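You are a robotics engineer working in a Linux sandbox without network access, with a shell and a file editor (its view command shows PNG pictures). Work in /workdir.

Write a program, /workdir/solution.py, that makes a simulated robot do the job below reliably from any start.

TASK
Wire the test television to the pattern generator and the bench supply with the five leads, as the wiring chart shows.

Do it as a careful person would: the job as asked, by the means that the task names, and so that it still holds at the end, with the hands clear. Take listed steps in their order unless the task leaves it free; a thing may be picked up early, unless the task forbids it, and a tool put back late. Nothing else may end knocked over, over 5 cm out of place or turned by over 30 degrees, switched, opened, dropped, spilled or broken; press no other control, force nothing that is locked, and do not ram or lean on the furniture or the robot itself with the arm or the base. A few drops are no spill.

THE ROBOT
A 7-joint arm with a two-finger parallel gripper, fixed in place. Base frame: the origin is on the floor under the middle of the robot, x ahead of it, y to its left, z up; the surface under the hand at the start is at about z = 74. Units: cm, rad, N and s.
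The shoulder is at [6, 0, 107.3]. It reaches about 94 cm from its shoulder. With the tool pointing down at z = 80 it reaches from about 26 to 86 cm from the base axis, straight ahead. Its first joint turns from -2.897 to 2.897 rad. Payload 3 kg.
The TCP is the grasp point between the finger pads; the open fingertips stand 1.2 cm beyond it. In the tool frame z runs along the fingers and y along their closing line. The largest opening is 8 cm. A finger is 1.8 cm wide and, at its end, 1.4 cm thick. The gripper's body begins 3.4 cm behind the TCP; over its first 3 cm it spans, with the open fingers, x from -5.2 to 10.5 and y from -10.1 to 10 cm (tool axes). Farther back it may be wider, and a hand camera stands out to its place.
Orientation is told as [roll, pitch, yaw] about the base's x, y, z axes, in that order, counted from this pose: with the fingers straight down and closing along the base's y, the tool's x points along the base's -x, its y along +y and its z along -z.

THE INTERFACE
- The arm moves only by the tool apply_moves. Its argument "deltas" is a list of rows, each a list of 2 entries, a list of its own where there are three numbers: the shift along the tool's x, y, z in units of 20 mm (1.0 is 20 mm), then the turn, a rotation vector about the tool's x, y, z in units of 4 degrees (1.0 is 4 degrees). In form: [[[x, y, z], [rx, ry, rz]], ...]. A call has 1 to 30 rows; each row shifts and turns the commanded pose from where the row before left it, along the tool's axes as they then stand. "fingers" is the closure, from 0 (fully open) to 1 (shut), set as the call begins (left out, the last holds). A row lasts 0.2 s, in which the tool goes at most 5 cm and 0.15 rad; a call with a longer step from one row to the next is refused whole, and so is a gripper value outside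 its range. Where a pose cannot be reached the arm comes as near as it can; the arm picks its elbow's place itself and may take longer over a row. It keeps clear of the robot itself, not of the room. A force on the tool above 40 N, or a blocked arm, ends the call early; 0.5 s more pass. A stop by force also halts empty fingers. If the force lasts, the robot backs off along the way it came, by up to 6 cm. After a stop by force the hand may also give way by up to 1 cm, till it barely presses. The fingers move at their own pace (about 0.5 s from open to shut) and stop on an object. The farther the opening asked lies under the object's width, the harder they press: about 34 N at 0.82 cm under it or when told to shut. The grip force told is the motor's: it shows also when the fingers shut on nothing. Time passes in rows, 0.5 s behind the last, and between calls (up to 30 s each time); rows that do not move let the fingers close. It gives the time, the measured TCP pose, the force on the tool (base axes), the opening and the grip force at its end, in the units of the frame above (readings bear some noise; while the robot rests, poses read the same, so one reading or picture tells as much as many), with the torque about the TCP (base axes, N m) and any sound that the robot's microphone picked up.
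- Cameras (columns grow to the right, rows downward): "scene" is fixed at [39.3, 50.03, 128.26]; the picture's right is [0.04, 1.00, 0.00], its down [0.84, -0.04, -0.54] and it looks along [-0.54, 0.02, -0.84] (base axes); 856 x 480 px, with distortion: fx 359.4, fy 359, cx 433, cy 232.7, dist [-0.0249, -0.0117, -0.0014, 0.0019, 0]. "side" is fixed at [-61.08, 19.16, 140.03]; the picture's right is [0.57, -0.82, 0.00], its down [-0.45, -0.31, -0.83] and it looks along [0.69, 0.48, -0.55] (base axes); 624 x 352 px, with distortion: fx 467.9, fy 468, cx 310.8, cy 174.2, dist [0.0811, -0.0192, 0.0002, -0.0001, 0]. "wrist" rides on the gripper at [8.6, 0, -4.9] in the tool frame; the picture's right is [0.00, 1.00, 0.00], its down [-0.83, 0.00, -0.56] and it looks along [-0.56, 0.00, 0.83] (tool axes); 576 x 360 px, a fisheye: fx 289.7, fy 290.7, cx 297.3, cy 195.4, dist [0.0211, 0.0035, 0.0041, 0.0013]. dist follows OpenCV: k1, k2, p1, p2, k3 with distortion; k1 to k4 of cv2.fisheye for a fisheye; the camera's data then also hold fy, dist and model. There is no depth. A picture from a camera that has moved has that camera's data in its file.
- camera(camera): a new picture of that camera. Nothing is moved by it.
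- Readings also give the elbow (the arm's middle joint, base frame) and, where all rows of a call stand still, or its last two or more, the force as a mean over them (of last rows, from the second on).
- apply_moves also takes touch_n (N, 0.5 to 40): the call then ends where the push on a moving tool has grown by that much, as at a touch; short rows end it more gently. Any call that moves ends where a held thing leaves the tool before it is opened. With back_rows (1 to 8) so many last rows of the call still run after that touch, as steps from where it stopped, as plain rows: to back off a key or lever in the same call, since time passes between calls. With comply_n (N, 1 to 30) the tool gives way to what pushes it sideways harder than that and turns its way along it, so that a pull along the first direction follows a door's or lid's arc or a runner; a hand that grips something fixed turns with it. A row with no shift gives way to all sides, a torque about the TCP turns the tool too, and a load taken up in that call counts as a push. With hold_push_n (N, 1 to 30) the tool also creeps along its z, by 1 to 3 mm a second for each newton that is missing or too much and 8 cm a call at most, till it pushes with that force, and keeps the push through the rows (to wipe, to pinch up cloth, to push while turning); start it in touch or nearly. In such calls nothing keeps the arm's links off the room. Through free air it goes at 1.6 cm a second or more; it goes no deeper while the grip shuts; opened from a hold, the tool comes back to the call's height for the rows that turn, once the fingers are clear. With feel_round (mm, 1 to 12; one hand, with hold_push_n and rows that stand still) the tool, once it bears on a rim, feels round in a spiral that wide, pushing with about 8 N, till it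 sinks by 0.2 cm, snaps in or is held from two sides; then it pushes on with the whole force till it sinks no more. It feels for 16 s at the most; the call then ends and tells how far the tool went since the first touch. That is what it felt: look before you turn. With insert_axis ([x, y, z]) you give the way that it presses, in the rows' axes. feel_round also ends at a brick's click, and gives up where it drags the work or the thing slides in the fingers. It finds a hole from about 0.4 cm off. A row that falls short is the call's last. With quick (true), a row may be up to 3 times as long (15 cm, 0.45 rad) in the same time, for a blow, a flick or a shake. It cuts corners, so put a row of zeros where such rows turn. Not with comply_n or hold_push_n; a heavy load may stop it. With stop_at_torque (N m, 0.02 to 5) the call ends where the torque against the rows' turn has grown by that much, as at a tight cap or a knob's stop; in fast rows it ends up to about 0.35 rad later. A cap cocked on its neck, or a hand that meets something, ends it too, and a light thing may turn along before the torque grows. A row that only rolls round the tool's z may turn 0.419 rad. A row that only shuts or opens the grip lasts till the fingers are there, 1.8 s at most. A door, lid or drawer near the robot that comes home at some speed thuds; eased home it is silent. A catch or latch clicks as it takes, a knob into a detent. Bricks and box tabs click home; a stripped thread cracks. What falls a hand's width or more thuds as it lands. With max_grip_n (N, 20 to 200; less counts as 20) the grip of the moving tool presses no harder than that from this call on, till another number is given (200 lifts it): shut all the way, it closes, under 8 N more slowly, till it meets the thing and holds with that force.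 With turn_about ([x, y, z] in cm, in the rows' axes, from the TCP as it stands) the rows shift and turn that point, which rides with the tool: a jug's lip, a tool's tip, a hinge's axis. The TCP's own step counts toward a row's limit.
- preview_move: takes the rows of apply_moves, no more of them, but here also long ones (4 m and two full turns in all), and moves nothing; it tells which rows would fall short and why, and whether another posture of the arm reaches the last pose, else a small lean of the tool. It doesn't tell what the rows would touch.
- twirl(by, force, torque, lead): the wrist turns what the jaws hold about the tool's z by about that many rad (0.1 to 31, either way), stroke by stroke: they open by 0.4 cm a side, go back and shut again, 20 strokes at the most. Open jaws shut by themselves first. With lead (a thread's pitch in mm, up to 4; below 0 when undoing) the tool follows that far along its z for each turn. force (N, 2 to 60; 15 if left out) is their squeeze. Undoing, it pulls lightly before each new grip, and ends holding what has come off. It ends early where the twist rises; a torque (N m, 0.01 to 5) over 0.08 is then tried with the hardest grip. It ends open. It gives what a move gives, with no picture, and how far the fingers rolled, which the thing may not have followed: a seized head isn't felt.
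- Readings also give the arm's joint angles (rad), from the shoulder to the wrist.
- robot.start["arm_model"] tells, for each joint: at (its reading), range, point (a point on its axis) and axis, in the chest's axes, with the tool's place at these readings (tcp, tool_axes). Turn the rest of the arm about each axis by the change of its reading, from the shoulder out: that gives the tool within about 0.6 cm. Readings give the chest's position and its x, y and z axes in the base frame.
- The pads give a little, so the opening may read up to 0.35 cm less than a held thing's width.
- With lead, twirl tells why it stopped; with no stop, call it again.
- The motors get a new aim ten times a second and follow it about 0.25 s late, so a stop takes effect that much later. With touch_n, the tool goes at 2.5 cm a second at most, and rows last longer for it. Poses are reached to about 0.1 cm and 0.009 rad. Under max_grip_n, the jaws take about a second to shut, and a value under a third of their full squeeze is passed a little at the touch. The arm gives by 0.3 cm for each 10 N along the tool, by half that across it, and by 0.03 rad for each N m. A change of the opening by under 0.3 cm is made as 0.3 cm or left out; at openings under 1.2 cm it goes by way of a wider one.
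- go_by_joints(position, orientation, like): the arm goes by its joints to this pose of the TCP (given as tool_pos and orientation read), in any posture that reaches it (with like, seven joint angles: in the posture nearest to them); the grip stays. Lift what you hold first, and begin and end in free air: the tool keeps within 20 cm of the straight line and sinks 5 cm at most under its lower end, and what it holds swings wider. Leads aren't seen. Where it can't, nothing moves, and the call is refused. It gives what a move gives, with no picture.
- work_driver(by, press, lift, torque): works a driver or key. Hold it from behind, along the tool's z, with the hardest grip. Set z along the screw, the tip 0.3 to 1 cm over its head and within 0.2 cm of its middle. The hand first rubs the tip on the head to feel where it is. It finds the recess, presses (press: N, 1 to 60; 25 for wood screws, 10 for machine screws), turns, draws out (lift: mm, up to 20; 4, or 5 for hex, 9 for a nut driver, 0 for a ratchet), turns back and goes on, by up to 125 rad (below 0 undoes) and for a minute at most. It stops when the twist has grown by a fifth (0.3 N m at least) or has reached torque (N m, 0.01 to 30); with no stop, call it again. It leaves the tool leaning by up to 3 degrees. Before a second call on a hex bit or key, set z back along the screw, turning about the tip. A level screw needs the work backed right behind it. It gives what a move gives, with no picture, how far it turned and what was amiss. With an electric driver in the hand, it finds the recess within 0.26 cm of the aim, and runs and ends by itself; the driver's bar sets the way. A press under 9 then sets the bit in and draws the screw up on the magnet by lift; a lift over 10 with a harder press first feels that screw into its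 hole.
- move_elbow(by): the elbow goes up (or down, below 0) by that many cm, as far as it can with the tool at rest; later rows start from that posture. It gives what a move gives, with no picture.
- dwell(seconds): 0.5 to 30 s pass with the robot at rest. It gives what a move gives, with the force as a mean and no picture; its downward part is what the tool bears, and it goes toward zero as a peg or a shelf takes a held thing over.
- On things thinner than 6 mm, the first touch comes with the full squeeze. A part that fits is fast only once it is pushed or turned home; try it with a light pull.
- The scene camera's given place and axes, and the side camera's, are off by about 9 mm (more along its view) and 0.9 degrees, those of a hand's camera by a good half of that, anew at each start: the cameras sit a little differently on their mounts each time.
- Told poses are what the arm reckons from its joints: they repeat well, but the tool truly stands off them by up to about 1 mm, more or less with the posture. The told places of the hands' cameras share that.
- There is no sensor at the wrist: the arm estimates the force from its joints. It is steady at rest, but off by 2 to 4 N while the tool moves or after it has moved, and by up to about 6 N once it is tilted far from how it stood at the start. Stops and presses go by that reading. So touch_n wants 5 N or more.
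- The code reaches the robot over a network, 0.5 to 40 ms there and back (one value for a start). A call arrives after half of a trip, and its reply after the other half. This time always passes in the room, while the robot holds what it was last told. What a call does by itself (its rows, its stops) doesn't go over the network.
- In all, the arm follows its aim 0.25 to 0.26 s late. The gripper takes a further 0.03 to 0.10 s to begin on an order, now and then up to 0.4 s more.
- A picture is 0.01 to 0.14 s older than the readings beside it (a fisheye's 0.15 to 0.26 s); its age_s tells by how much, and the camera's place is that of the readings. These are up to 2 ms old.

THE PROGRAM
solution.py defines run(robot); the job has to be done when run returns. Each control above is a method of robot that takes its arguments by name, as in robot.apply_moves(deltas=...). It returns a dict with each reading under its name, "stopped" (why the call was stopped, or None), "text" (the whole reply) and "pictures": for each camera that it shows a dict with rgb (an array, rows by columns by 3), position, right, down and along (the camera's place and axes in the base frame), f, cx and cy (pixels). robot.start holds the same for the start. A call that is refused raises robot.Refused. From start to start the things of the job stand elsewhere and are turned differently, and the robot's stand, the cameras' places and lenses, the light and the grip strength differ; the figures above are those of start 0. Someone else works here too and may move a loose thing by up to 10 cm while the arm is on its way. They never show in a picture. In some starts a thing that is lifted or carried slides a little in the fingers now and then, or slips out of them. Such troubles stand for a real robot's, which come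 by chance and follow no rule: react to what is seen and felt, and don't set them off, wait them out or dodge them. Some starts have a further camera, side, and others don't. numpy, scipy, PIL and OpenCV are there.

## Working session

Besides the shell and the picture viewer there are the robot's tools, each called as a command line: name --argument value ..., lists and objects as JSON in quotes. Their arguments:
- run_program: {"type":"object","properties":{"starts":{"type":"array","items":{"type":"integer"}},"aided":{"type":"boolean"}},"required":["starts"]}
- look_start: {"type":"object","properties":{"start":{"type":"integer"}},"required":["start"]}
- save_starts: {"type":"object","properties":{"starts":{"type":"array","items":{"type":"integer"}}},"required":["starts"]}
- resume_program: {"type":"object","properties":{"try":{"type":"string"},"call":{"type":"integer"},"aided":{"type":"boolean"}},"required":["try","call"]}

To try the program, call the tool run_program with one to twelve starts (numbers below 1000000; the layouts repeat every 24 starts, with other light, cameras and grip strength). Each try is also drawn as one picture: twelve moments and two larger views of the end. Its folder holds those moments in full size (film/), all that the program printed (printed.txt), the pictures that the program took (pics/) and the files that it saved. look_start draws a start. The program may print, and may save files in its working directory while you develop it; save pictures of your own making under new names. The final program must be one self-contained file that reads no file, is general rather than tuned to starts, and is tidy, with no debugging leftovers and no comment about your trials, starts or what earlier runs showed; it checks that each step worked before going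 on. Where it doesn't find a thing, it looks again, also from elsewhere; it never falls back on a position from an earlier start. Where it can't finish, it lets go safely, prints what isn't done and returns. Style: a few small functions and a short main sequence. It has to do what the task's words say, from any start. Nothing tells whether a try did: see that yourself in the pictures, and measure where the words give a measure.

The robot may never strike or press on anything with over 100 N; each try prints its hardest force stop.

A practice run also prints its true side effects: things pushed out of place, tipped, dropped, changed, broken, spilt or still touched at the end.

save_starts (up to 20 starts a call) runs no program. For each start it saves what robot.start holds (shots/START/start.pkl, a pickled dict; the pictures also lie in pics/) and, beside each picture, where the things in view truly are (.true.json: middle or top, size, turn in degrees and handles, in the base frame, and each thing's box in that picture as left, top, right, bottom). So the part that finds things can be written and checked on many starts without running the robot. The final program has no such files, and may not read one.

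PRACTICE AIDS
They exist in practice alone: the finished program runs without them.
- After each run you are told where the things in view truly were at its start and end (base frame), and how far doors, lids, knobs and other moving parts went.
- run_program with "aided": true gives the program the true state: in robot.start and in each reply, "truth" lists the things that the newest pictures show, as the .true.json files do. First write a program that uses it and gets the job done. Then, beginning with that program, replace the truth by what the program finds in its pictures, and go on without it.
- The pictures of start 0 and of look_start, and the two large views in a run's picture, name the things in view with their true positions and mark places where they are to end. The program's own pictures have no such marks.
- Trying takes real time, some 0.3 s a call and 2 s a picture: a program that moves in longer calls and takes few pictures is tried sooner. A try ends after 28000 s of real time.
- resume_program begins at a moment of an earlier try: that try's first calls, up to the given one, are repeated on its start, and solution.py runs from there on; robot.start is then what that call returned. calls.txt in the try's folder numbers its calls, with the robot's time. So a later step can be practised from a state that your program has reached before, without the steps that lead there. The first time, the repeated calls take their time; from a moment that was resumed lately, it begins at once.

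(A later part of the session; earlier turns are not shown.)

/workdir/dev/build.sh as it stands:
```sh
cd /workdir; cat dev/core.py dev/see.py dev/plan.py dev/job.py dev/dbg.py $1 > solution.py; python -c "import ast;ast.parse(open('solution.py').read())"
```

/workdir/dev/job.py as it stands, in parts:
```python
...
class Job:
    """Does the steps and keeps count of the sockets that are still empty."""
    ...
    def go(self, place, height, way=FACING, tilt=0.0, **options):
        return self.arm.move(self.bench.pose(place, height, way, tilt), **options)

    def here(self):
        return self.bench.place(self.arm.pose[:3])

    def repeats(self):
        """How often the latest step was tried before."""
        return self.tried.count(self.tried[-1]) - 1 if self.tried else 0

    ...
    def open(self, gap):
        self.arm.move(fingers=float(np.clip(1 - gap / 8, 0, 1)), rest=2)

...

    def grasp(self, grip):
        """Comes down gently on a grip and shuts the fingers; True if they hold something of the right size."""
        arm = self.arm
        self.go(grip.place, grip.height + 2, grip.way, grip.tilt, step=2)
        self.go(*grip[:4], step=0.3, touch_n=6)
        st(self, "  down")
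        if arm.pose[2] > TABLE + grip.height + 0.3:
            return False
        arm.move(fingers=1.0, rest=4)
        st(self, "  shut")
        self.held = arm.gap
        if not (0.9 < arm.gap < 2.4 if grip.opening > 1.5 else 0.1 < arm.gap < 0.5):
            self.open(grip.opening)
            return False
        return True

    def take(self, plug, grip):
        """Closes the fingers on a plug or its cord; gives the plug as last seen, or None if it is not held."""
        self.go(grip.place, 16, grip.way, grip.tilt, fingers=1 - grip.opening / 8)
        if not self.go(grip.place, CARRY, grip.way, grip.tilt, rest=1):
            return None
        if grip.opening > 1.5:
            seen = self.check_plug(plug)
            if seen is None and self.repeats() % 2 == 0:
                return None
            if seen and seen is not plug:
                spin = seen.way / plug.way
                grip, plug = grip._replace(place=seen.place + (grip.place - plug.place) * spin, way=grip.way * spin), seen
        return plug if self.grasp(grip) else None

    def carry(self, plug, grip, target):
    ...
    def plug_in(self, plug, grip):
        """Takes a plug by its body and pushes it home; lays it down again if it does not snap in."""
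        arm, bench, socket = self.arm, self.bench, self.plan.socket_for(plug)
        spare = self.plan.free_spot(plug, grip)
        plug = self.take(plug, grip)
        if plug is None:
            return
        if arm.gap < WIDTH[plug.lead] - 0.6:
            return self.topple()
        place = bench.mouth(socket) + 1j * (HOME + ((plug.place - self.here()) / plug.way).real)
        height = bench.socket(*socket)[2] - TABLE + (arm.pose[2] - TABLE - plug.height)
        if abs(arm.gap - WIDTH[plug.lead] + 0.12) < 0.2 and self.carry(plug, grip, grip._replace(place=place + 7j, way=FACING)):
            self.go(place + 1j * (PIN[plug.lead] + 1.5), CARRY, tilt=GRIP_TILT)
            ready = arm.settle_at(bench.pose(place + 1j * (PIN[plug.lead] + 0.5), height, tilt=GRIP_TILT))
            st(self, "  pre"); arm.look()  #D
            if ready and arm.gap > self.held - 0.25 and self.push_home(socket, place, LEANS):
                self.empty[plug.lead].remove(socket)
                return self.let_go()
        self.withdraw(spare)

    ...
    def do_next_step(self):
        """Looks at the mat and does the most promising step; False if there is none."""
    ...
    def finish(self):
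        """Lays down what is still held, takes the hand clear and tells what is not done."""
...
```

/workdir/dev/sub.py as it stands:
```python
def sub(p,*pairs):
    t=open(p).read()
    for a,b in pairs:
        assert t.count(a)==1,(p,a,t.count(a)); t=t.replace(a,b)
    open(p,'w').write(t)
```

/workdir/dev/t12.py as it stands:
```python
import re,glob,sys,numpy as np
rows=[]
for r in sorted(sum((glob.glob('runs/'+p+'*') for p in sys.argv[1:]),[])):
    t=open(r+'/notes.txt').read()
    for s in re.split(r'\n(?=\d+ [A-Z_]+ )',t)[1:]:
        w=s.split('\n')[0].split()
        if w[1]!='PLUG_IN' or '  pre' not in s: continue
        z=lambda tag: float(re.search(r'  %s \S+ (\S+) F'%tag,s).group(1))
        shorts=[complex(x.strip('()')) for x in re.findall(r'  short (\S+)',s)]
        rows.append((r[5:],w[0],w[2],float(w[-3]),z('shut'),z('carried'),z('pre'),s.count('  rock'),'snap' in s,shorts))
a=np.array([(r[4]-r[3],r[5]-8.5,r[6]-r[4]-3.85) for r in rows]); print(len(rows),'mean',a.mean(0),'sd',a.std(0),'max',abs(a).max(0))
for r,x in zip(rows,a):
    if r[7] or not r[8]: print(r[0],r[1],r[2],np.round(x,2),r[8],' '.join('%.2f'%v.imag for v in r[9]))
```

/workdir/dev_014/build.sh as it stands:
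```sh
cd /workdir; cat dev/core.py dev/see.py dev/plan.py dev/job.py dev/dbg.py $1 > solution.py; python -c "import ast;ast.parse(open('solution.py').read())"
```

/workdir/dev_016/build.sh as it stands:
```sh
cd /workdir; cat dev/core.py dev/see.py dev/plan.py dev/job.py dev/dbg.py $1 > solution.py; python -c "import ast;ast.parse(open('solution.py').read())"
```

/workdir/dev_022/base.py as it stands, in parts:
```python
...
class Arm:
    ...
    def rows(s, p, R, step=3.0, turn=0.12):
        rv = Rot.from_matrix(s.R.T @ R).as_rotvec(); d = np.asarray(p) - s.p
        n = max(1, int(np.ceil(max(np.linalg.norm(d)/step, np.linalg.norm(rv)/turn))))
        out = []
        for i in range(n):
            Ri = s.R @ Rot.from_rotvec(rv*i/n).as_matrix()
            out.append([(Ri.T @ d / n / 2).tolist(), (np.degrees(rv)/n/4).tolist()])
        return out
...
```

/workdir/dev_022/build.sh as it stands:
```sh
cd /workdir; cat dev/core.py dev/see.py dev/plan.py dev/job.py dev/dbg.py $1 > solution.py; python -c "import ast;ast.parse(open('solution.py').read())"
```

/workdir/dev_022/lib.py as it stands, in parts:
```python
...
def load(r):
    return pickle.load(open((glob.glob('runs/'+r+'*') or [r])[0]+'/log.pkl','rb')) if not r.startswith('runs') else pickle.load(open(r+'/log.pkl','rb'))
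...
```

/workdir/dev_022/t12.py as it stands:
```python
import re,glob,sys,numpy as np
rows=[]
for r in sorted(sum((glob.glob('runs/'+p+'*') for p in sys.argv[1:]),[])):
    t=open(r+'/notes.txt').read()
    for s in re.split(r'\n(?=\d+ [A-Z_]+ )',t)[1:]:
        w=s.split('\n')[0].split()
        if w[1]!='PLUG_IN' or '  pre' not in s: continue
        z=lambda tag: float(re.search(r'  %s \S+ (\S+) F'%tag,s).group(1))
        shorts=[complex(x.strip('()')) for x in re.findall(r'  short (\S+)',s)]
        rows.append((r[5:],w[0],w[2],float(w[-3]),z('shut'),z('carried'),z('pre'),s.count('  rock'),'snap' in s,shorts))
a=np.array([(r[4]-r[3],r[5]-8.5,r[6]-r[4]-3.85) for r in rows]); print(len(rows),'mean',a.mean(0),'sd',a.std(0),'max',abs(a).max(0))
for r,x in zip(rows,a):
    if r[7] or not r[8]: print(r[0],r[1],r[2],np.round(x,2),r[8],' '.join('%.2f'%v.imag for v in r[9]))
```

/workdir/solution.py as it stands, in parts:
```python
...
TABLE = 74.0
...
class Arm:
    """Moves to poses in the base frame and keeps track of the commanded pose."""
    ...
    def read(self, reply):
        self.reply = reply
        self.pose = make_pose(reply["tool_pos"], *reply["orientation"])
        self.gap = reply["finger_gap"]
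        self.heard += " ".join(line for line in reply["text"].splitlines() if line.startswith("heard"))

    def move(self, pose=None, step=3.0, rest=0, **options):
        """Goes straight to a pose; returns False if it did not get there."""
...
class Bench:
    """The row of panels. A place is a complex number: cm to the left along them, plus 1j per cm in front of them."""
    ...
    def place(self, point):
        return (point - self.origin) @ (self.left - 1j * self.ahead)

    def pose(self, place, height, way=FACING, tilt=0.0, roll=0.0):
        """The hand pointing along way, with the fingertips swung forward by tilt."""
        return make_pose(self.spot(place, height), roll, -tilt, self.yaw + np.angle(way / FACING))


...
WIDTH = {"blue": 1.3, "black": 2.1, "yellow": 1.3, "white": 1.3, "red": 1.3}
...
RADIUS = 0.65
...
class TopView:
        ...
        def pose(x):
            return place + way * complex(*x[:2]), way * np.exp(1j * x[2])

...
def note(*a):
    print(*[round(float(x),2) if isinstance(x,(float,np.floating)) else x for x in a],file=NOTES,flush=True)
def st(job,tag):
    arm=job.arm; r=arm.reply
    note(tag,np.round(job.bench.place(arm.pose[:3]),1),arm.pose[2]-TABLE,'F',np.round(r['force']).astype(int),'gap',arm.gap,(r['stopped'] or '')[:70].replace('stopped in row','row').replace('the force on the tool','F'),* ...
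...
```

```bash
cd /workdir && cat > /tmp/ed.py <<'EOF'
exec(open('dev/sub.py').read())
sub('dev/job.py',
('''    def grasp(self, grip):
        """Comes down gently on a grip and shuts the fingers; True if they hold something of the right size."""
        arm = self.arm
        self.go(grip.place, grip.height + 2, grip.way, grip.tilt, step=2)
        self.go(*grip[:4], step=0.3, touch_n=6)
        st(self, "  down")
        if arm.pose[2] > TABLE + grip.height + 0.3:
            return False
        arm.move(fingers=1.0, rest=4)
''','''    def grasp(self, grip, level=None):
        """Comes down gently on a grip and shuts the fingers; True if they hold something of the right size.

        A plug given as level is first held lightly and pressed flat on the mat, in case its cord tips it up."""
        arm, height = self.arm, grip.height + 0.4 * (level is not None)
        self.go(grip.place, grip.height + 2, grip.way, grip.tilt, step=2)
        self.go(grip.place, height, grip.way, grip.tilt, step=0.3, touch_n=6)
        st(self, "  down")
        if arm.pose[2] > TABLE + height + 0.3:
            return False
        if level:
            self.open(WIDTH[level.lead] - 0.15)
            self.go(grip.place, 1.1, grip.way, grip.tilt, step=0.15, rest=1, touch_n=12)
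            st(self, "  level")
        arm.move(fingers=1.0, rest=4)
'''),
('''    def take(self, plug, grip):''','''    def take(self, plug, grip, level=False):'''),
('''        return plug if self.grasp(grip) else None
''','''        if level:
            return plug._replace(height=RADIUS) if self.grasp(grip, plug) else None
        return plug if self.grasp(grip) else None
'''),
('''        plug = self.take(plug, grip)
        if plug is None:''','''        plug = self.take(plug, grip, level=self.repeats() % 3 > 0)
        if plug is None:'''))
EOF
python /tmp/ed.py; cat dev/mkres.sh; cat > dev/e11.py <<'EOF'

def tr(job,tag,lead='blue'):
    arm=job.arm; rep=arm.robot.camera(camera='wrist'); b=job.bench; p=job.here()
    T=[t for t in rep['truth'] if t['name'].startswith(lead) and t['name'].endswith('plug')]
    t=min(T,key=lambda t:abs(b.place(np.array(t['centre']))-p)) if T else None
    note('  TRUTH',tag,'tcp',np.round(p,2),arm.pose[2]-TABLE,'F',np.round(arm.reply['force']),'gap',arm.gap,t and (np.round(b.place(np.array(t['centre'])),2),'h',round(t['centre'][2]-TABLE,2),'tilt',t['tilt'],'yaw',t['yaw']))
gr=Job.grasp
def grasp(self,*a):
    tr(self,'above'); r=gr(self,*a); tr(self,'shut'); return r
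Job.grasp=grasp
ph=Job.push_home
def push_home(self,*a):
    tr(self,'pre'); r=ph(self,*a); tr(self,'post'); return r
Job.push_home=push_home
rk=Job.rock
def rock(self,*a):
    tr(self,'before rock'); rk(self,*a); tr(self,'after rock')
Job.rock=rock
def main(robot):
    e=pickle.load(open('/workdir/runs/028_start110/log.pkl','rb'))[51]
    arm=Arm(robot); arm.mount=e['mount']; arm.balance=e['balance']; job=Job(arm,Bench(*e['bench'])); TRACK.append(job); job.empty=e['empty']
    job.do_next_step(); job.finish()
EOF
sh dev/mkres.sh 028_start110 51; sh dev/build.sh dev/e11.py; tail -5 solution.py
```

```text
# usage: mkres.sh RUN IDX  -> builds a solution.py that goes on from log entry IDX and prints the call number
cat > /workdir/dev/_res.py <<F

def main(robot):
    e=pickle.load(open('/workdir/runs/$1/log.pkl','rb'))[$2]
    arm=Arm(robot); arm.mount=e['mount']; arm.balance=e['balance']; job=Job(arm,Bench(*e['bench'])); TRACK.append(job); job.empty=e['empty']
    job.wire(); job.finish(); print('steps',len(job.tried))
F
sh /workdir/dev/build.sh dev/_res.py; grep camera /workdir/runs/$1/calls.txt | sed -n "$(($2+1))p"
267 442.1 s camera
Job.rock=rock
def main(robot):
    e=pickle.load(open('/workdir/runs/028_start110/log.pkl','rb'))[51]
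    arm=Arm(robot); arm.mount=e['mount']; arm.balance=e['balance']; job=Job(arm,Bench(*e['bench'])); TRACK.append(job); job.empty=e['empty']
    job.do_next_step(); job.finish()
```

resume_program --try "028_start110" --call 267 --aided true

```text
start 110: the program ran to its end; ended at 489 s after 28 calls; force stops 0; side effects: none; picture: runs/031_start110/film.png
truly, at the start (base frame, cm): blue power lead middle [60.5, -7.4, 74.3]; blue power plug middle [59.5, 18.0, 74.6], turned 3.0 degrees; blue power plug middle [61.8, -32.9, 74.6], turned -177.0 degrees; black digital lead middle [67.5, -8.8, 74.3]; black digital plug middle [66.7, 16.6, 74.6], turned 2.0 degrees; black digital plug middle [68.2, -34.3, 74.6], turned -178.0 degrees; yellow video lead middle [52.0, -3.7, 74.3]; yellow video plug middle [50.1, 21.9, 74.6], turned 4.0 degrees; yellow video plug middle [53.8, -29.4, 74.6], turned -176.0 degrees; white audio lead middle [64.2, -18.2, 74.3]; white audio plug middle [64.3, 7.5, 74.6], turned 0.0 degrees; white audio plug middle [64.3, -43.9, 74.6], turned 180.0 degrees; red audio lead middle [51.1, -13.0, 74.3]; red audio plug middle [48.8, 12.6, 74.6], turned 5.0 degrees; red audio plug middle [53.6, -38.5, 74.6], turned -175.0 degrees; white spacer middle [54.7, 23.1, 74.6], turned 90.0 degrees
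truly, at the end (base frame, cm): blue power lead middle [62.6, -7.3, 75.8]; blue power plug middle [71.7, 9.3, 78.5], turned -90.0 degrees; blue power plug middle [71.6, -21.4, 78.6], turned -90.0 degrees; black digital lead middle [54.7, -11.0, 74.6]; black digital plug middle [42.8, 10.8, 74.6], turned 14.0 degrees; black digital plug middle [59.7, -33.7, 74.6], turned 154.0 degrees; yellow video lead middle [56.5, -9.5, 75.4]; yellow video plug middle [71.9, -5.5, 78.5], turned -91.0 degrees; yellow video plug middle [53.6, -30.8, 74.7], turned 179.0 degrees; white audio lead middle [58.6, -20.6, 75.1]; white audio plug middle [71.9, -9.2, 78.5], turned 89.0 degrees; white audio plug middle [52.6, -44.0, 74.7], turned -6.0 degrees; red audio lead middle [54.7, -18.4, 75.2]; red audio plug middle [71.9, -12.9, 78.5], turned -90.0 degrees; red audio plug middle [48.0, -40.0, 74.7], turned 168.0 degrees
Not done: the black lead is not plugged into the generator.
Not done: the black lead is not plugged into the television.
Not done: the yellow lead is not plugged into the television.
Not done: the white lead is not plugged into the television.
Not done: the red lead is not plugged into the television.
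```

```bash
cd /workdir && cat runs/031_start110/notes.txt | cut -c1-220; python dev/t12.py 016 017 022 028 | tail -30
```

```text
t 447.1 blu(-15,29)0.99 bla(-24,14)0.97 bla(20,30)0.98 yel(-21,20)0.99 whi(-34,21)0.99 red(-31,25)0.99 
  options plug-blu-15:1.4 plug-bla20:3.1 lay_-whi-34:4.0 lay_-bla-24:8.0 lay_-yel-21:11.6 plug-red-31:16.5 plug-bla-24:19.3 plug-yel-21:23.0
2 PLUG_IN blue (-15.1+29.5j) grip (-0.3-0j) 1.77 0.17 2.95
  close (0.02+0.02j) -2.3 0.97
  TRUTH above tcp (-14.9+29.21j) 8.53 F [1. 1. 2.] gap 2.98 (np.complex128(-15.12+29.45j), 'h', 0.7, 'tilt', 87, 'yaw', 119.0)
  down (-14.9+29.2j) 1.84 F [2 2 1] gap 2.98 
  shut (-14.9+29.2j) 1.84 F [2 2 0] gap 1.15 
  TRUTH shut tcp (-14.92+29.18j) 1.84 F [2. 2. 0.] gap 1.15 (np.complex128(-15.22+29.45j), 'h', 0.7, 'tilt', 88, 'yaw', 132.0)
  carried (-12.2+8.9j) 8.58 F [0 1 1] gap 1.15 
  pre (-12.1+3.3j) 5.81 F [-1  1  0] gap 1.15 
  TRUTH pre tcp (-12.14+3.34j) 5.81 F [-1.  1.  0.] gap 1.15 (np.complex128(-12.15+2.94j), 'h', 4.7, 'tilt', 88, 'yaw', -92.0)
  feel (-12.3+2.4j) 5.81 F [ 1 -1  0] gap 1.15 row 5: it sank and bears again, or is held from two sides; 
  short (-0.05+0.51j)
  more (-12.3+2j) 5.74 F [-25   3   5] gap 1.15  heard: snap
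  short (-0.03+0.08j)
  TRUTH post tcp (-12.26+1.99j) 5.74 F [-25.   3.   5.] gap 1.15 (np.complex128(-12.35+1.64j), 'h', 4.6, 'tilt', 86, 'yaw', -90.0)
497 mean [ 0.0101006   0.00297787 -0.01136821] sd [0.07672228 0.06839924 0.13949513] max [0.32 0.28 0.52]
016_start50 61 black [-0.01  0.   -0.01] False 0.48 0.39 0.48 0.47 0.31 0.29 0.55 0.53
017_start60 52 black [ 0.02 -0.02 -0.29] True 0.60 0.56 0.66 0.63 -0.26
017_start64 65 black [-0.04 -0.1  -0.22] True 0.53 0.32 0.24
017_start65 55 white [-0.09 -0.08 -0.03] False 1.39 -0.77 -0.78
017_start65 59 blue [0.12 0.11 0.17] False 0.53 0.09 0.06 0.04 -0.19 -0.42
017_start68 63 white [-0.03  0.04  0.02] True 0.33 0.05 -0.07
017_start69 62 white [ 0.14 -0.02 -0.13] True 0.80 0.49 0.16
017_start70 96 blue [-0.05 -0.07 -0.08] True 0.76 0.35
022_start90 59 black [0.23 0.03 0.3 ] False 
022_start91 88 black [-0.19 -0.26 -0.38] False 0.50 0.47 0.64 0.56 0.49 0.40 0.49 0.38
022_start91 92 black [-0.01 -0.04 -0.24] False 0.68 0.66 0.80 0.59 0.33 0.65 0.58
022_start91 96 black [-0.21 -0.16 -0.26] False 0.36 0.28 0.43 0.38 0.25 0.04 0.29 0.15
022_start91 100 black [ 0.07  0.04 -0.12] False 0.17 0.12 0.36 -0.27 -0.41 -0.42
022_start91 155 black [-0.07  0.07 -0.1 ] False 0.76
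022_start93 45 black [-0.05 -0.02 -0.02] False 0.61 0.37 0.28
022_start94 60 blue [0.28 0.27 0.27] False 0.89 0.94 0.78 0.93
022_start95 65 blue [ 0.03  0.01 -0.25] False 1.02 1.01 0.99 0.98
022_start95 71 white [-0.02  0.01 -0.29] True 1.05 0.85 0.75 0.31
028_start110 52 blue [0.04 0.04 0.1 ] False 0.59 0.58 0.70 0.56 0.54 0.83 0.97 1.11
028_start110 60 blue [-0.1  -0.07  0.05] False 0.88 0.97 0.73 1.08 1.23 1.29
028_start110 64 blue [-0.05  0.    0.14] False 0.60 0.51 0.61 0.58 0.38 0.28 0.69 0.60 0.76 0.80
028_start110 68 blue [0.06 0.06 0.14] False 0.95 0.97 0.62 -0.40
028_start110 94 blue [0.07 0.05 0.11] False 1.21 1.28 -0.69 -0.69
028_start110 103 blue [0.1  0.03 0.15] False 0.51 -0.60
028_start110 107 blue [ 0.11 -0.03  0.07] True 0.97 1.11 0.93 1.17 1.08 0.63
028_start114 41 yellow [0.04 0.01 0.02] True 0.73 0.45
```

```bash
cd /workdir && cat > /tmp/s.py <<'EOF'
import glob,re,collections
C=collections.defaultdict(collections.Counter); rows=collections.defaultdict(list)
for f in sorted(glob.glob('runs/01[67]_*/notes.txt')+glob.glob('runs/02[28]_*/notes.txt')):
    lead=None;n=0
    for l in open(f):
        m=re.match(r'\d+ PLUG_IN (\w+)',l)
        if m: lead=m.group(1);n=0;continue
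        if re.match(r'\d+ [A-Z]',l): lead=None
        if lead and l.startswith('  feel'): n+=1
        if lead and 'snap' in l:
            C[lead][(l.split()[0],min(n,2))]+=1
            if l.split()[0]=='more':
                r=re.search(r'row (\d+)',l); F=re.search(r'F \[(.*?)\]',l).group(1).split()
                rows[lead].append(int(r.group(1)) if r else 14)
for k in C: print(k,dict(C[k]),sorted(collections.Counter(rows[k]).items()))
EOF
python /tmp/s.py
```

```text
blue {('feel', 1): 85, ('more', 1): 9, ('feel', 2): 2} [(14, 9)]
yellow {('feel', 1): 91, ('more', 1): 6, ('feel', 2): 1} [(13, 2), (14, 4)]
red {('feel', 1): 91, ('more', 1): 5} [(12, 1), (14, 4)]
black {('feel', 1): 88, ('more', 1): 4, ('feel', 2): 2} [(11, 1), (12, 3)]
white {('feel', 1): 86, ('more', 1): 6, ('feel', 2): 2, ('more', 2): 1} [(13, 1), (14, 6)]
```

```bash
cd /workdir && sh dev/build.sh && rm -rf dev_032 && cp -r dev dev_032 && tail -3 solution.py
```

```text
def run(robot):
    try: main(robot)
    finally: pickle.dump(LOG,open('log.pkl','wb'))
```

run_program --starts '[96,97,98,99,100,101,102,103,104,105,106,107]'

```text
start 96: the program ran to its end; ended at 2072 s after 1353 calls; force stops 1, the hardest at 40 N; side effects: none; picture: runs/032_start96/film.png
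truly, at the start (base frame, cm): blue power lead middle [5.8, 61.7, 74.3]; blue power plug middle [-19.6, 63.2, 74.6], turned 87.0 degrees; blue power plug middle [31.3, 60.5, 74.6], turned -93.0 degrees; black digital lead middle [6.8, 68.3, 74.3]; black digital plug middle [-18.6, 67.3, 74.6], turned 92.0 degrees; black digital plug middle [32.2, 69.3, 74.6], turned -88.0 degrees; yellow video lead middle [12.3, 51.9, 74.3]; yellow video plug middle [-13.3, 51.8, 74.6], turned 89.0 degrees; yellow video plug middle [38.0, 51.9, 74.6], turned -90.0 degrees; white audio lead middle [17.3, 65.4, 74.3]; white audio plug middle [-8.3, 66.0, 74.6], turned 89.0 degrees; white audio plug middle [43.0, 65.0, 74.6], turned -91.0 degrees; red audio lead middle [12.7, 51.4, 74.4]; red audio plug middle [-12.4, 56.8, 74.6], turned 83.0 degrees; red audio plug middle [37.7, 45.4, 74.6], turned -103.0 degrees
truly, at the end (base frame, cm): blue power lead middle [1.5, 61.4, 76.0]; blue power plug middle [-14.3, 71.7, 78.5], turned 0.0 degrees; blue power plug middle [16.4, 71.7, 78.5], turned 0.0 degrees; black digital lead middle [12.7, 57.1, 75.7]; black digital plug middle [-6.5, 71.5, 78.5], turned 12.0 degrees; black digital plug middle [28.0, 50.2, 75.1], turned 85.0 degrees; yellow video lead middle [14.7, 60.9, 76.0]; yellow video plug middle [0.5, 71.9, 78.5], turned 0.0 degrees; yellow video plug middle [27.5, 71.9, 78.5], turned 1.0 degrees; white audio lead middle [18.9, 60.6, 76.0]; white audio plug middle [4.2, 71.9, 78.5], turned 0.0 degrees; white audio plug middle [31.2, 71.9, 78.5], turned 0.0 degrees; red audio lead middle [21.4, 60.2, 76.0]; red audio plug middle [7.9, 71.9, 78.5], turned 0.0 degrees; red audio plug middle [34.9, 71.9, 78.5], turned -1.0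 degrees
Not done: the black lead is not plugged into the generator.
Not done: the black lead is not plugged into the television.
steps 58

start 97: the program ran to its end; ended at 570 s after 332 calls; force stops 0; side effects: none; picture: runs/032_start97/film.png
truly, at the start (base frame, cm): blue power lead middle [51.6, 37.3, 74.3]; blue power plug middle [32.6, 54.2, 74.6], turned 48.0 degrees; blue power plug middle [70.7, 20.5, 74.6], turned -132.0 degrees; black digital lead middle [66.6, 37.2, 74.3]; black digital plug middle [50.1, 56.3, 74.6], turned 41.0 degrees; black digital plug middle [82.7, 17.7, 74.6], turned -140.0 degrees; yellow video lead middle [44.4, 25.7, 74.3]; yellow video plug middle [31.9, 46.4, 74.6], turned 38.0 degrees; yellow video plug middle [62.3, 8.7, 74.6], turned -135.0 degrees; white audio lead middle [69.9, 34.4, 74.3]; white audio plug middle [49.9, 50.1, 74.6], turned 46.0 degrees; white audio plug middle [89.6, 18.3, 74.6], turned -128.0 degrees; red audio lead middle [47.5, 30.5, 74.4]; red audio plug middle [26.6, 45.0, 74.6], turned 49.0 degrees; red audio plug middle [68.1, 15.7, 74.6], turned -125.0 degrees
truly, at the end (base frame, cm): blue power lead middle [51.3, 42.0, 76.0]; blue power plug middle [47.6, 60.8, 78.5], turned -45.0 degrees; blue power plug middle [69.4, 39.1, 78.5], turned -44.0 degrees; black digital lead middle [59.2, 36.2, 76.0]; black digital plug middle [52.9, 55.5, 78.5], turned -45.0 degrees; black digital plug middle [74.6, 33.8, 78.5], turned -45.0 degrees; yellow video lead middle [59.0, 32.8, 76.3]; yellow video plug middle [58.3, 50.5, 78.5], turned -45.0 degrees; yellow video plug middle [77.4, 31.4, 78.5], turned -45.0 degrees; white audio lead middle [61.2, 31.0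, 76.0]; white audio plug middle [60.9, 47.9, 78.5], turned 135.0 degrees; white audio plug middle [80.0, 28.8, 78.5], turned 135.0 degrees; red audio lead middle [64.1, 28.1, 76.2]; red audio plug middle [63.5, 45.3, 78.5], turned -45.0 degrees; red audio plug middle [82.6, 26.2, 78.5], turned -45.0 degrees
steps 16

start 98: the program ran to its end; ended at 722 s after 420 calls; force stops 1, the hardest at 40 N; side effects: none; picture: runs/032_start98/film.png
truly, at the start (base frame, cm): blue power lead middle [51.9, 39.8, 74.3]; blue power plug middle [33.2, 57.1, 74.6], turned 47.0 degrees; blue power plug middle [70.7, 22.6, 74.6], turned -133.0 degrees; black digital lead middle [60.6, 41.9, 74.3]; black digital plug middle [42.6, 59.8, 74.6], turned 45.0 degrees; black digital plug middle [78.7, 24.0, 74.6], turned -135.0 degrees; yellow video lead middle [42.3, 38.1, 74.4]; yellow video plug middle [22.5, 54.1, 74.6], turned 58.0 degrees; yellow video plug middle [58.7, 18.7, 74.6], turned -138.0 degrees; white audio lead middle [64.7, 33.2, 74.3]; white audio plug middle [47.1, 52.0, 74.6], turned 43.0 degrees; white audio plug middle [82.4, 14.6, 74.6], turned -137.0 degrees; red audio lead middle [47.4, 31.0, 74.3]; red audio plug middle [40.6, 53.7, 74.6], turned -12.0 degrees; red audio plug middle [63.7, 11.7, 74.6], turned -137.0 degrees; white spacer middle [25.9, 58.5, 74.6], turned 135.0 degrees
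truly, at the end (base frame, cm): blue power lead middle [51.1, 42.2, 75.9]; blue power plug middle [47.6, 60.8, 78.5], turned -44.0 degrees; blue power plug middle [69.3, 39.1, 78.5], turned -45.0 degrees; black digital lead middle [57.0, 36.4, 75.9]; black digital plug middle [52.9, 55.5, 78.5], turned -45.0 degrees; black digital plug middle [74.5, 33.8, 78.5], turned -45.0 degrees; yellow video lead middle [58.7, 33.4, 76.0]; yellow video plug middle [58.3, 50.5, 78.5], turned -45.0 degrees; yellow video plug middle [77.4, 31.4, 78.5], turned -45.0 degrees; white audio lead middle [62.9, 30.0, 75.8]; white audio plug middle [60.9, 47.9, 78.5], turned -45.0 degrees; white audio plug middle [80.0, 28.8, 78.5], turned -45.0 degrees; red audio lead middle [64.4, 27.9, 75.9]; red audio plug middle [63.5, 45.3, 78.5], turned -45.0 degrees; red audio plug middle [82.6, 26.2, 78.5], turned -45.0 degrees
steps 19

start 99: the program ran to its end; ended at 636 s after 360 calls; force stops 0; side effects: none; picture: runs/032_start99/film.png
truly, at the start (base frame, cm): blue power lead middle [52.2, 38.7, 74.3]; blue power plug middle [33.1, 55.0, 74.6], turned 43.0 degrees; blue power plug middle [71.2, 22.1, 74.6], turned -137.0 degrees; black digital lead middle [65.2, 39.8, 74.3]; black digital plug middle [47.1, 57.6, 74.6], turned 45.0 degrees; black digital plug middle [83.3, 21.9, 74.6], turned -135.0 degrees; yellow video lead middle [40.0, 34.5, 74.3]; yellow video plug middle [22.8, 53.6, 74.6], turned 42.0 degrees; yellow video plug middle [57.1, 15.3, 74.6], turned -138.0 degrees; white audio lead middle [62.8, 34.4, 74.3]; white audio plug middle [44.7, 52.6, 74.6], turned 45.0 degrees; white audio plug middle [81.1, 16.3, 74.6], turned -135.0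 degrees; red audio lead middle [51.8, 39.8, 74.4]; red audio plug middle [36.0, 60.0, 74.6], turned 45.0 degrees; red audio plug middle [66.4, 18.8, 74.6], turned -140.0 degrees
truly, at the end (base frame, cm): blue power lead middle [51.0, 42.3, 75.9]; blue power plug middle [47.6, 60.8, 78.5], turned -45.0 degrees; blue power plug middle [69.3, 39.1, 78.5], turned -45.0 degrees; black digital lead middle [56.9, 36.8, 75.9]; black digital plug middle [52.9, 55.5, 78.5], turned -45.0 degrees; black digital plug middle [74.6, 33.8, 78.5], turned -44.0 degrees; yellow video lead middle [59.3, 32.5, 76.0]; yellow video plug middle [58.3, 50.5, 78.5], turned -44.0 degrees; yellow video plug middle [77.4, 31.4, 78.5], turned -45.0 degrees; white audio lead middle [62.0, 30.9, 76.0]; white audio plug middle [60.9, 47.9, 78.5], turned -45.0 degrees; white audio plug middle [80.0, 28.8, 78.5], turned -45.0 degrees; red audio lead middle [63.7, 29.8, 75.8]; red audio plug middle [63.5, 45.3, 78.5], turned -45.0 degrees; red audio plug middle [82.6, 26.2, 78.5], turned -45.0 degrees
steps 16

start 100: the program ran to its end; ended at 586 s after 373 calls; force stops 1, the hardest at 40 N; side effects: none; picture: runs/032_start100/film.png
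truly, at the start (base frame, cm): blue power lead middle [11.2, 60.4, 74.3]; blue power plug middle [-14.3, 60.4, 74.7], turned 90.0 degrees; blue power plug middle [36.7, 60.8, 74.7], turned -90.0 degrees; black digital lead middle [6.7, 65.5, 74.3]; black digital plug middle [-18.1, 66.6, 74.6], turned 98.0 degrees; black digital plug middle [30.3, 69.2, 74.6], turned -61.0 degrees; yellow video lead middle [4.0, 51.0, 74.3]; yellow video plug middle [-20.9, 55.7, 74.6], turned 88.0 degrees; yellow video plug middle [29.3, 46.6, 74.6], turned -101.0 degrees; white audio lead middle [18.7, 60.2, 74.6]; white audio plug middle [-5.0, 63.9, 74.7], turned -126.0 degrees; white audio plug middle [43.3, 64.8, 74.6], turned 97.0 degrees; red audio lead middle [5.9, 54.4, 74.4]; red audio plug middle [-19.4, 51.1, 74.6], turned 94.0 degrees; red audio plug middle [31.2, 56.7, 74.6], turned -84.0 degrees
truly, at the end (base frame, cm): blue power lead middle [1.3, 61.1, 75.9]; blue power plug middle [-14.4, 71.7, 78.5], turned 0.0 degrees; blue power plug middle [16.4, 71.7, 78.5], turned 0.0 degrees; black digital lead middle [8.3, 60.8, 76.0]; black digital plug middle [-6.9, 71.6, 78.5], turned 0.0 degrees; black digital plug middle [23.8, 71.6, 78.6], turned -1.0 degrees; yellow video lead middle [13.8, 59.9, 76.2]; yellow video plug middle [0.5, 71.9, 78.5], turned 0.0 degrees; yellow video plug middle [27.5, 71.9, 78.5], turned 0.0 degrees; white audio lead middle [17.0, 60.0, 76.2]; white audio plug middle [4.2, 71.9, 78.5], turned 180.0 degrees; white audio plug middle [31.2, 71.9, 78.5], turned 180.0 degrees; red audio lead middle [20.1, 60.5, 76.1]; red audio plug middle [7.9, 71.9, 78.5], turned 0.0 degrees; red audio plug middle [34.9, 71.9, 78.5], turned 0.0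 degrees
steps 18

start 101: the program ran to its end; ended at 554 s after 329 calls; force stops 0; side effects: none; picture: runs/032_start101/film.png
truly, at the start (base frame, cm): blue power lead middle [60.5, -16.2, 74.3]; blue power plug middle [60.4, 9.3, 74.6], turned 0.0 degrees; blue power plug middle [60.8, -41.7, 74.6], turned -180.0 degrees; black digital lead middle [68.3, -14.3, 74.3]; black digital plug middle [69.1, 11.1, 74.6], turned -1.0 degrees; black digital plug middle [66.0, -39.7, 74.7], turned 169.0 degrees; yellow video lead middle [50.1, -7.3, 74.3]; yellow video plug middle [49.4, 18.4, 74.6], turned 1.0 degrees; yellow video plug middle [50.8, -33.0, 74.6], turned -179.0 degrees; white audio lead middle [66.0, -24.2, 74.3]; white audio plug middle [63.8, 1.3, 74.6], turned -1.0 degrees; white audio plug middle [71.9, -49.2, 74.6], turned -169.0 degrees; red audio lead middle [55.6, -15.3, 74.3]; red audio plug middle [57.1, 10.4, 74.6], turned -3.0 degrees; red audio plug middle [54.3, -40.9, 74.6], turned 177.0 degrees
truly, at the end (base frame, cm): blue power lead middle [62.8, -9.6, 76.2]; blue power plug middle [71.7, 9.3, 78.5], turned -88.0 degrees; blue power plug middle [71.7, -21.4, 78.5], turned -90.0 degrees; black digital lead middle [62.0, -13.2, 75.9]; black digital plug middle [71.6, 2.0, 78.5], turned -90.0 degrees; black digital plug middle [71.6, -28.7, 78.6], turned -91.0 degrees; yellow video lead middle [60.6, -17.2, 75.9]; yellow video plug middle [71.9, -5.5, 78.5], turned -90.0 degrees; yellow video plug middle [71.9, -32.5, 78.5], turned -90.0 degrees; white audio lead middle [63.8, -20.9, 75.5]; white audio plug middle [71.9, -9.2, 78.5], turned -90.0 degrees; white audio plug middle [71.9, -36.2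, 78.5], turned -90.0 degrees; red audio lead middle [60.5, -24.8, 76.0]; red audio plug middle [71.9, -12.9, 78.5], turned -90.0 degrees; red audio plug middle [71.9, -39.9, 78.5], turned -90.0 degrees
steps 16

start 102: the program ran to its end; ended at 649 s after 425 calls; force stops 0; side effects: none; picture: runs/032_start102/film.png
truly, at the start (base frame, cm): blue power lead middle [52.3, 36.5, 74.3]; blue power plug middle [34.7, 54.9, 74.6], turned 44.0 degrees; blue power plug middle [70.1, 18.3, 74.6], turned -136.0 degrees; black digital lead middle [60.3, 40.7, 74.3]; black digital plug middle [41.1, 57.2, 74.6], turned 46.0 degrees; black digital plug middle [79.0, 23.5, 74.6], turned -137.0 degrees; yellow video lead middle [41.4, 32.3, 74.3]; yellow video plug middle [23.0, 50.2, 74.6], turned 46.0 degrees; yellow video plug middle [59.9, 14.4, 74.6], turned -134.0 degrees; white audio lead middle [64.5, 34.0, 74.3]; white audio plug middle [49.3, 53.6, 74.7], turned 19.0 degrees; white audio plug middle [82.4, 15.8, 74.6], turned -140.0 degrees; red audio lead middle [53.0, 26.8, 74.3]; red audio plug middle [32.6, 42.4, 74.6], turned 53.0 degrees; red audio plug middle [73.6, 11.4, 74.6], turned -127.0 degrees
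truly, at the end (base frame, cm): blue power lead middle [51.0, 42.2, 76.1]; blue power plug middle [47.6, 60.8, 78.5], turned -45.0 degrees; blue power plug middle [69.3, 39.1, 78.5], turned -45.0 degrees; black digital lead middle [56.8, 36.7, 76.0]; black digital plug middle [52.9, 55.5, 78.6], turned -45.0 degrees; black digital plug middle [74.5, 33.8, 78.6], turned -46.0 degrees; yellow video lead middle [59.1, 32.8, 76.1]; yellow video plug middle [58.3, 50.5, 78.5], turned -45.0 degrees; yellow video plug middle [77.4, 31.4, 78.5], turned -45.0 degrees; white audio lead middle [61.9, 30.5, 76.0]; white audio plug middle [60.9, 47.9, 78.5], turned -45.0 degrees; white audio plug middle [80.0, 28.8, 78.5], turned -45.0 degrees; red audio lead middle [64.1, 28.2, 76.2]; red audio plug middle [63.5, 45.2, 78.5], turned -45.0 degrees; red audio plug middle [82.6, 26.2, 78.5], turned -45.0 degrees
steps 18

start 103: the program ran to its end; ended at 621 s after 378 calls; force stops 0; side effects: none; picture: runs/032_start103/film.png
truly, at the start (base frame, cm): blue power lead middle [57.4, -7.6, 74.3]; blue power plug middle [57.1, 17.9, 74.6], turned 1.0 degrees; blue power plug middle [57.9, -33.0, 74.6], turned -179.0 degrees; black digital lead middle [68.8, -17.7, 74.3]; black digital plug middle [69.9, 7.7, 74.6], turned -2.0 degrees; black digital plug middle [67.7, -43.1, 74.6], turned 178.0 degrees; yellow video lead middle [50.0, -13.7, 74.3]; yellow video plug middle [51.8, 11.9, 74.6], turned -4.0 degrees; yellow video plug middle [48.2, -39.3, 74.6], turned 176.0 degrees; white audio lead middle [64.2, -18.2, 74.3]; white audio plug middle [64.3, 7.5, 74.6], turned 0.0 degrees; white audio plug middle [64.3, -43.9, 74.6], turned -180.0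 degrees; red audio lead middle [56.3, -19.9, 74.5]; red audio plug middle [44.1, 1.4, 74.7], turned 57.0 degrees; red audio plug middle [60.0, -44.9, 74.6], turned -176.0 degrees
truly, at the end (base frame, cm): blue power lead middle [61.0, -5.9, 76.0]; blue power plug middle [71.7, 9.4, 78.5], turned -90.0 degrees; blue power plug middle [71.7, -21.4, 78.6], turned -90.0 degrees; black digital lead middle [61.2, -13.8, 75.9]; black digital plug middle [71.6, 1.9, 78.6], turned -90.0 degrees; black digital plug middle [71.7, -28.8, 78.5], turned -90.0 degrees; yellow video lead middle [59.9, -19.9, 76.2]; yellow video plug middle [71.9, -5.5, 78.5], turned -90.0 degrees; yellow video plug middle [71.9, -32.5, 78.5], turned -90.0 degrees; white audio lead middle [60.4, -21.7, 75.9]; white audio plug middle [71.9, -9.2, 78.5], turned -90.0 degrees; white audio plug middle [71.9, -36.2, 78.5], turned -90.0 degrees; red audio lead middle [60.1, -25.8, 76.0]; red audio plug middle [71.9, -12.9, 78.5], turned -90.0 degrees; red audio plug middle [71.9, -39.9, 78.5], turned -90.0 degrees
steps 19

start 104: the program ran to its end; ended at 566 s after 352 calls; force stops 0; side effects: none; picture: runs/032_start104/film.png
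truly, at the start (base frame, cm): blue power lead middle [59.5, -0.5, 74.3]; blue power plug middle [61.1, 24.9, 74.6], turned -3.0 degrees; blue power plug middle [58.1, -25.9, 74.6], turned 177.0 degrees; black digital lead middle [65.7, -7.2, 74.3]; black digital plug middle [64.1, 17.9, 74.6], turned -6.0 degrees; black digital plug middle [67.6, -32.4, 74.6], turned -175.0 degrees; yellow video lead middle [50.4, 5.5, 74.3]; yellow video plug middle [51.2, 31.2, 74.6], turned -2.0 degrees; yellow video plug middle [49.7, -20.2, 74.7], turned 178.0 degrees; white audio lead middle [65.8, 3.0, 74.4]; white audio plug middle [68.2, 28.0, 74.6], turned 5.0 degrees; white audio plug middle [64.8, -21.3, 74.6], turned -160.0 degrees; red audio lead middle [50.9, -4.3, 74.3]; red audio plug middle [55.0, 21.1, 74.6], turned -9.0 degrees; red audio plug middle [47.2, -29.7, 74.6], turned 172.0 degrees; white spacer middle [54.7, 33.1, 74.6], turned 90.0 degrees
truly, at the end (base frame, cm): blue power lead middle [60.9, 3.8, 76.2]; blue power plug middle [71.7, 19.4, 78.5], turned -90.0 degrees; blue power plug middle [71.7, -11.4, 78.5], turned -90.0 degrees; black digital lead middle [61.0, -3.9, 75.7]; black digital plug middle [71.6, 11.9, 78.5], turned -90.0 degrees; black digital plug middle [71.6, -18.8, 78.5], turned -90.0 degrees; yellow video lead middle [61.2, -6.1, 76.2]; yellow video plug middle [71.9, 4.5, 78.5], turned -90.0 degrees; yellow video plug middle [71.9, -22.5, 78.5], turned -90.0 degrees; white audio lead middle [61.3, -10.5, 76.1]; white audio plug middle [71.9, 0.8, 78.5], turned -90.0 degrees; white audio plug middle [71.9, -26.2, 78.5], turned -90.0 degrees; red audio lead middle [62.5, -17.6, 76.6]; red audio plug middle [71.9, -2.9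, 78.5], turned -90.0 degrees; red audio plug middle [71.7, -29.9, 78.5], turned -90.0 degrees
steps 17

start 105: the program ran to its end; ended at 611 s after 378 calls; force stops 0; side effects: none; picture: runs/032_start105/film.png
truly, at the start (base frame, cm): blue power lead middle [59.9, -17.9, 74.3]; blue power plug middle [60.5, 7.5, 74.6], turned -1.0 degrees; blue power plug middle [59.6, -43.4, 74.6], turned 179.0 degrees; black digital lead middle [67.0, -15.3, 74.3]; black digital plug middle [64.9, 10.1, 74.6], turned 4.0 degrees; black digital plug middle [68.8, -40.7, 74.6], turned -176.0 degrees; yellow video lead middle [49.1, -7.7, 74.3]; yellow video plug middle [51.8, 17.9, 74.6], turned -6.0 degrees; yellow video plug middle [46.4, -33.2, 74.6], turned 174.0 degrees; white audio lead middle [65.6, -25.7, 74.3]; white audio plug middle [63.9, -0.1, 74.6], turned 5.0 degrees; white audio plug middle [67.9, -51.3, 74.6], turned -176.0 degrees; red audio lead middle [53.6, -15.6, 74.3]; red audio plug middle [53.8, 10.1, 74.6], turned 0.0 degrees; red audio plug middle [53.7, -41.3, 74.6], turned 180.0 degrees
truly, at the end (base frame, cm): blue power lead middle [61.2, -6.5, 75.9]; blue power plug middle [71.7, 9.4, 78.5], turned -91.0 degrees; blue power plug middle [71.7, -21.4, 78.5], turned -90.0 degrees; black digital lead middle [61.3, -14.7, 76.0]; black digital plug middle [71.6, 1.9, 78.5], turned -90.0 degrees; black digital plug middle [71.6, -28.8, 78.5], turned -89.0 degrees; yellow video lead middle [60.1, -17.7, 76.0]; yellow video plug middle [71.9, -5.5, 78.5], turned -90.0 degrees; yellow video plug middle [71.9, -32.5, 78.5], turned -90.0 degrees; white audio lead middle [62.7, -22.1, 75.9]; white audio plug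 middle [71.9, -9.2, 78.5], turned 89.0 degrees; white audio plug middle [71.9, -36.2, 78.5], turned 90.0 degrees; red audio lead middle [60.2, -25.6, 75.9]; red audio plug middle [71.9, -12.9, 78.5], turned -90.0 degrees; red audio plug middle [71.9, -39.9, 78.5], turned -90.0 degrees
steps 18

start 106: the program ran to its end; ended at 774 s after 452 calls; force stops 0; side effects: none; picture: runs/032_start106/film.png
truly, at the start (base frame, cm): blue power lead middle [54.9, 40.2, 74.3]; blue power plug middle [37.3, 58.6, 74.6], turned 44.0 degrees; blue power plug middle [72.7, 22.0, 74.6], turned -136.0 degrees; black digital lead middle [60.5, 45.7, 74.3]; black digital plug middle [42.7, 63.8, 74.6], turned 45.0 degrees; black digital plug middle [78.5, 27.6, 74.6], turned -135.0 degrees; yellow video lead middle [47.5, 35.4, 74.3]; yellow video plug middle [30.1, 54.3, 74.6], turned 42.0 degrees; yellow video plug middle [65.0, 16.5, 74.6], turned -137.0 degrees; white audio lead middle [67.5, 33.0, 74.3]; white audio plug middle [48.6, 50.4, 74.6], turned 48.0 degrees; white audio plug middle [86.7, 15.9, 74.6], turned -132.0 degrees; red audio lead middle [56.1, 31.5, 74.3]; red audio plug middle [41.5, 51.9, 74.6], turned 21.0 degrees; red audio plug middle [74.8, 14.1, 74.6], turned -131.0 degrees
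truly, at the end (base frame, cm): blue power lead middle [51.8, 41.8, 76.2]; blue power plug middle [47.6, 60.8, 78.5], turned -45.0 degrees; blue power plug middle [69.3, 39.1, 78.5], turned -45.0 degrees; black digital lead middle [56.5, 37.3, 76.2]; black digital plug middle [52.9, 55.5, 78.6], turned -45.0 degrees; black digital plug middle [74.5, 33.8, 78.5], turned -46.0 degrees; yellow video lead middle [59.1, 33.0, 75.9]; yellow video plug middle [58.3, 50.5, 78.5], turned -45.0 degrees; yellow video plug middle [77.4, 31.4, 78.5], turned -45.0 degrees; white audio lead middle [61.6, 30.9, 76.3]; white audio plug middle [60.9, 47.9, 78.5], turned -45.0 degrees; white audio plug middle [80.0, 28.8, 78.5], turned -46.0 degrees; red audio lead middle [64.1, 28.8, 75.8]; red audio plug middle [63.5, 45.3, 78.5], turned -45.0 degrees; red audio plug middle [82.6, 26.2, 78.5], turned -45.0 degrees
steps 23

start 107: the program ran to its end; ended at 958 s after 577 calls; force stops 1, the hardest at 49 N; side effects: none; picture: runs/032_start107/film.png
truly, at the start (base frame, cm): blue power lead middle [44.7, 45.0, 74.3]; blue power plug middle [27.0, 63.4, 74.6], turned 44.0 degrees; blue power plug middle [62.5, 26.9, 74.6], turned -136.0 degrees; black digital lead middle [52.2, 52.0, 74.3]; black digital plug middle [34.3, 70.1, 74.6], turned 45.0 degrees; black digital plug middle [70.1, 34.0, 74.6], turned -135.0 degrees; yellow video lead middle [35.5, 40.2, 74.3]; yellow video plug middle [19.7, 59.2, 74.6], turned 27.0 degrees; yellow video plug middle [54.0, 23.3, 74.6], turned -144.0 degrees; white audio lead middle [64.1, 44.0, 74.3]; white audio plug middle [45.0, 61.3, 74.6], turned 48.0 degrees; white audio plug middle [82.8, 26.4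, 74.6], turned -135.0 degrees; red audio lead middle [40.7, 33.2, 74.4]; red audio plug middle [28.1, 55.4, 74.6], turned 27.0 degrees; red audio plug middle [57.1, 13.7, 74.6], turned -144.0 degrees
truly, at the end (base frame, cm): blue power lead middle [45.6, 48.6, 76.0]; blue power plug middle [40.5, 67.9, 78.5], turned -44.0 degrees; blue power plug middle [62.3, 46.1, 78.5], turned -45.0 degrees; black digital lead middle [48.0, 45.3, 76.2]; black digital plug middle [45.8, 62.6, 78.5], turned -45.0 degrees; black digital plug middle [67.5, 40.9, 78.5], turned -45.0 degrees; yellow video lead middle [51.7, 40.4, 76.0]; yellow video plug middle [51.2, 57.6, 78.5], turned -45.0 degrees; yellow video plug middle [70.3, 38.5, 78.5], turned -45.0 degrees; white audio lead middle [54.5, 38.0, 75.8]; white audio plug middle [53.8, 54.9, 78.5], turned -45.0 degrees; white audio plug middle [72.9, 35.9, 78.5], turned -45.0 degrees; red audio lead middle [56.6, 36.2, 76.0]; red audio plug middle [56.4, 52.3, 78.5], turned -45.0 degrees; red audio plug middle [75.5, 33.2, 78.5], turned -45.0 degrees
steps 28
```

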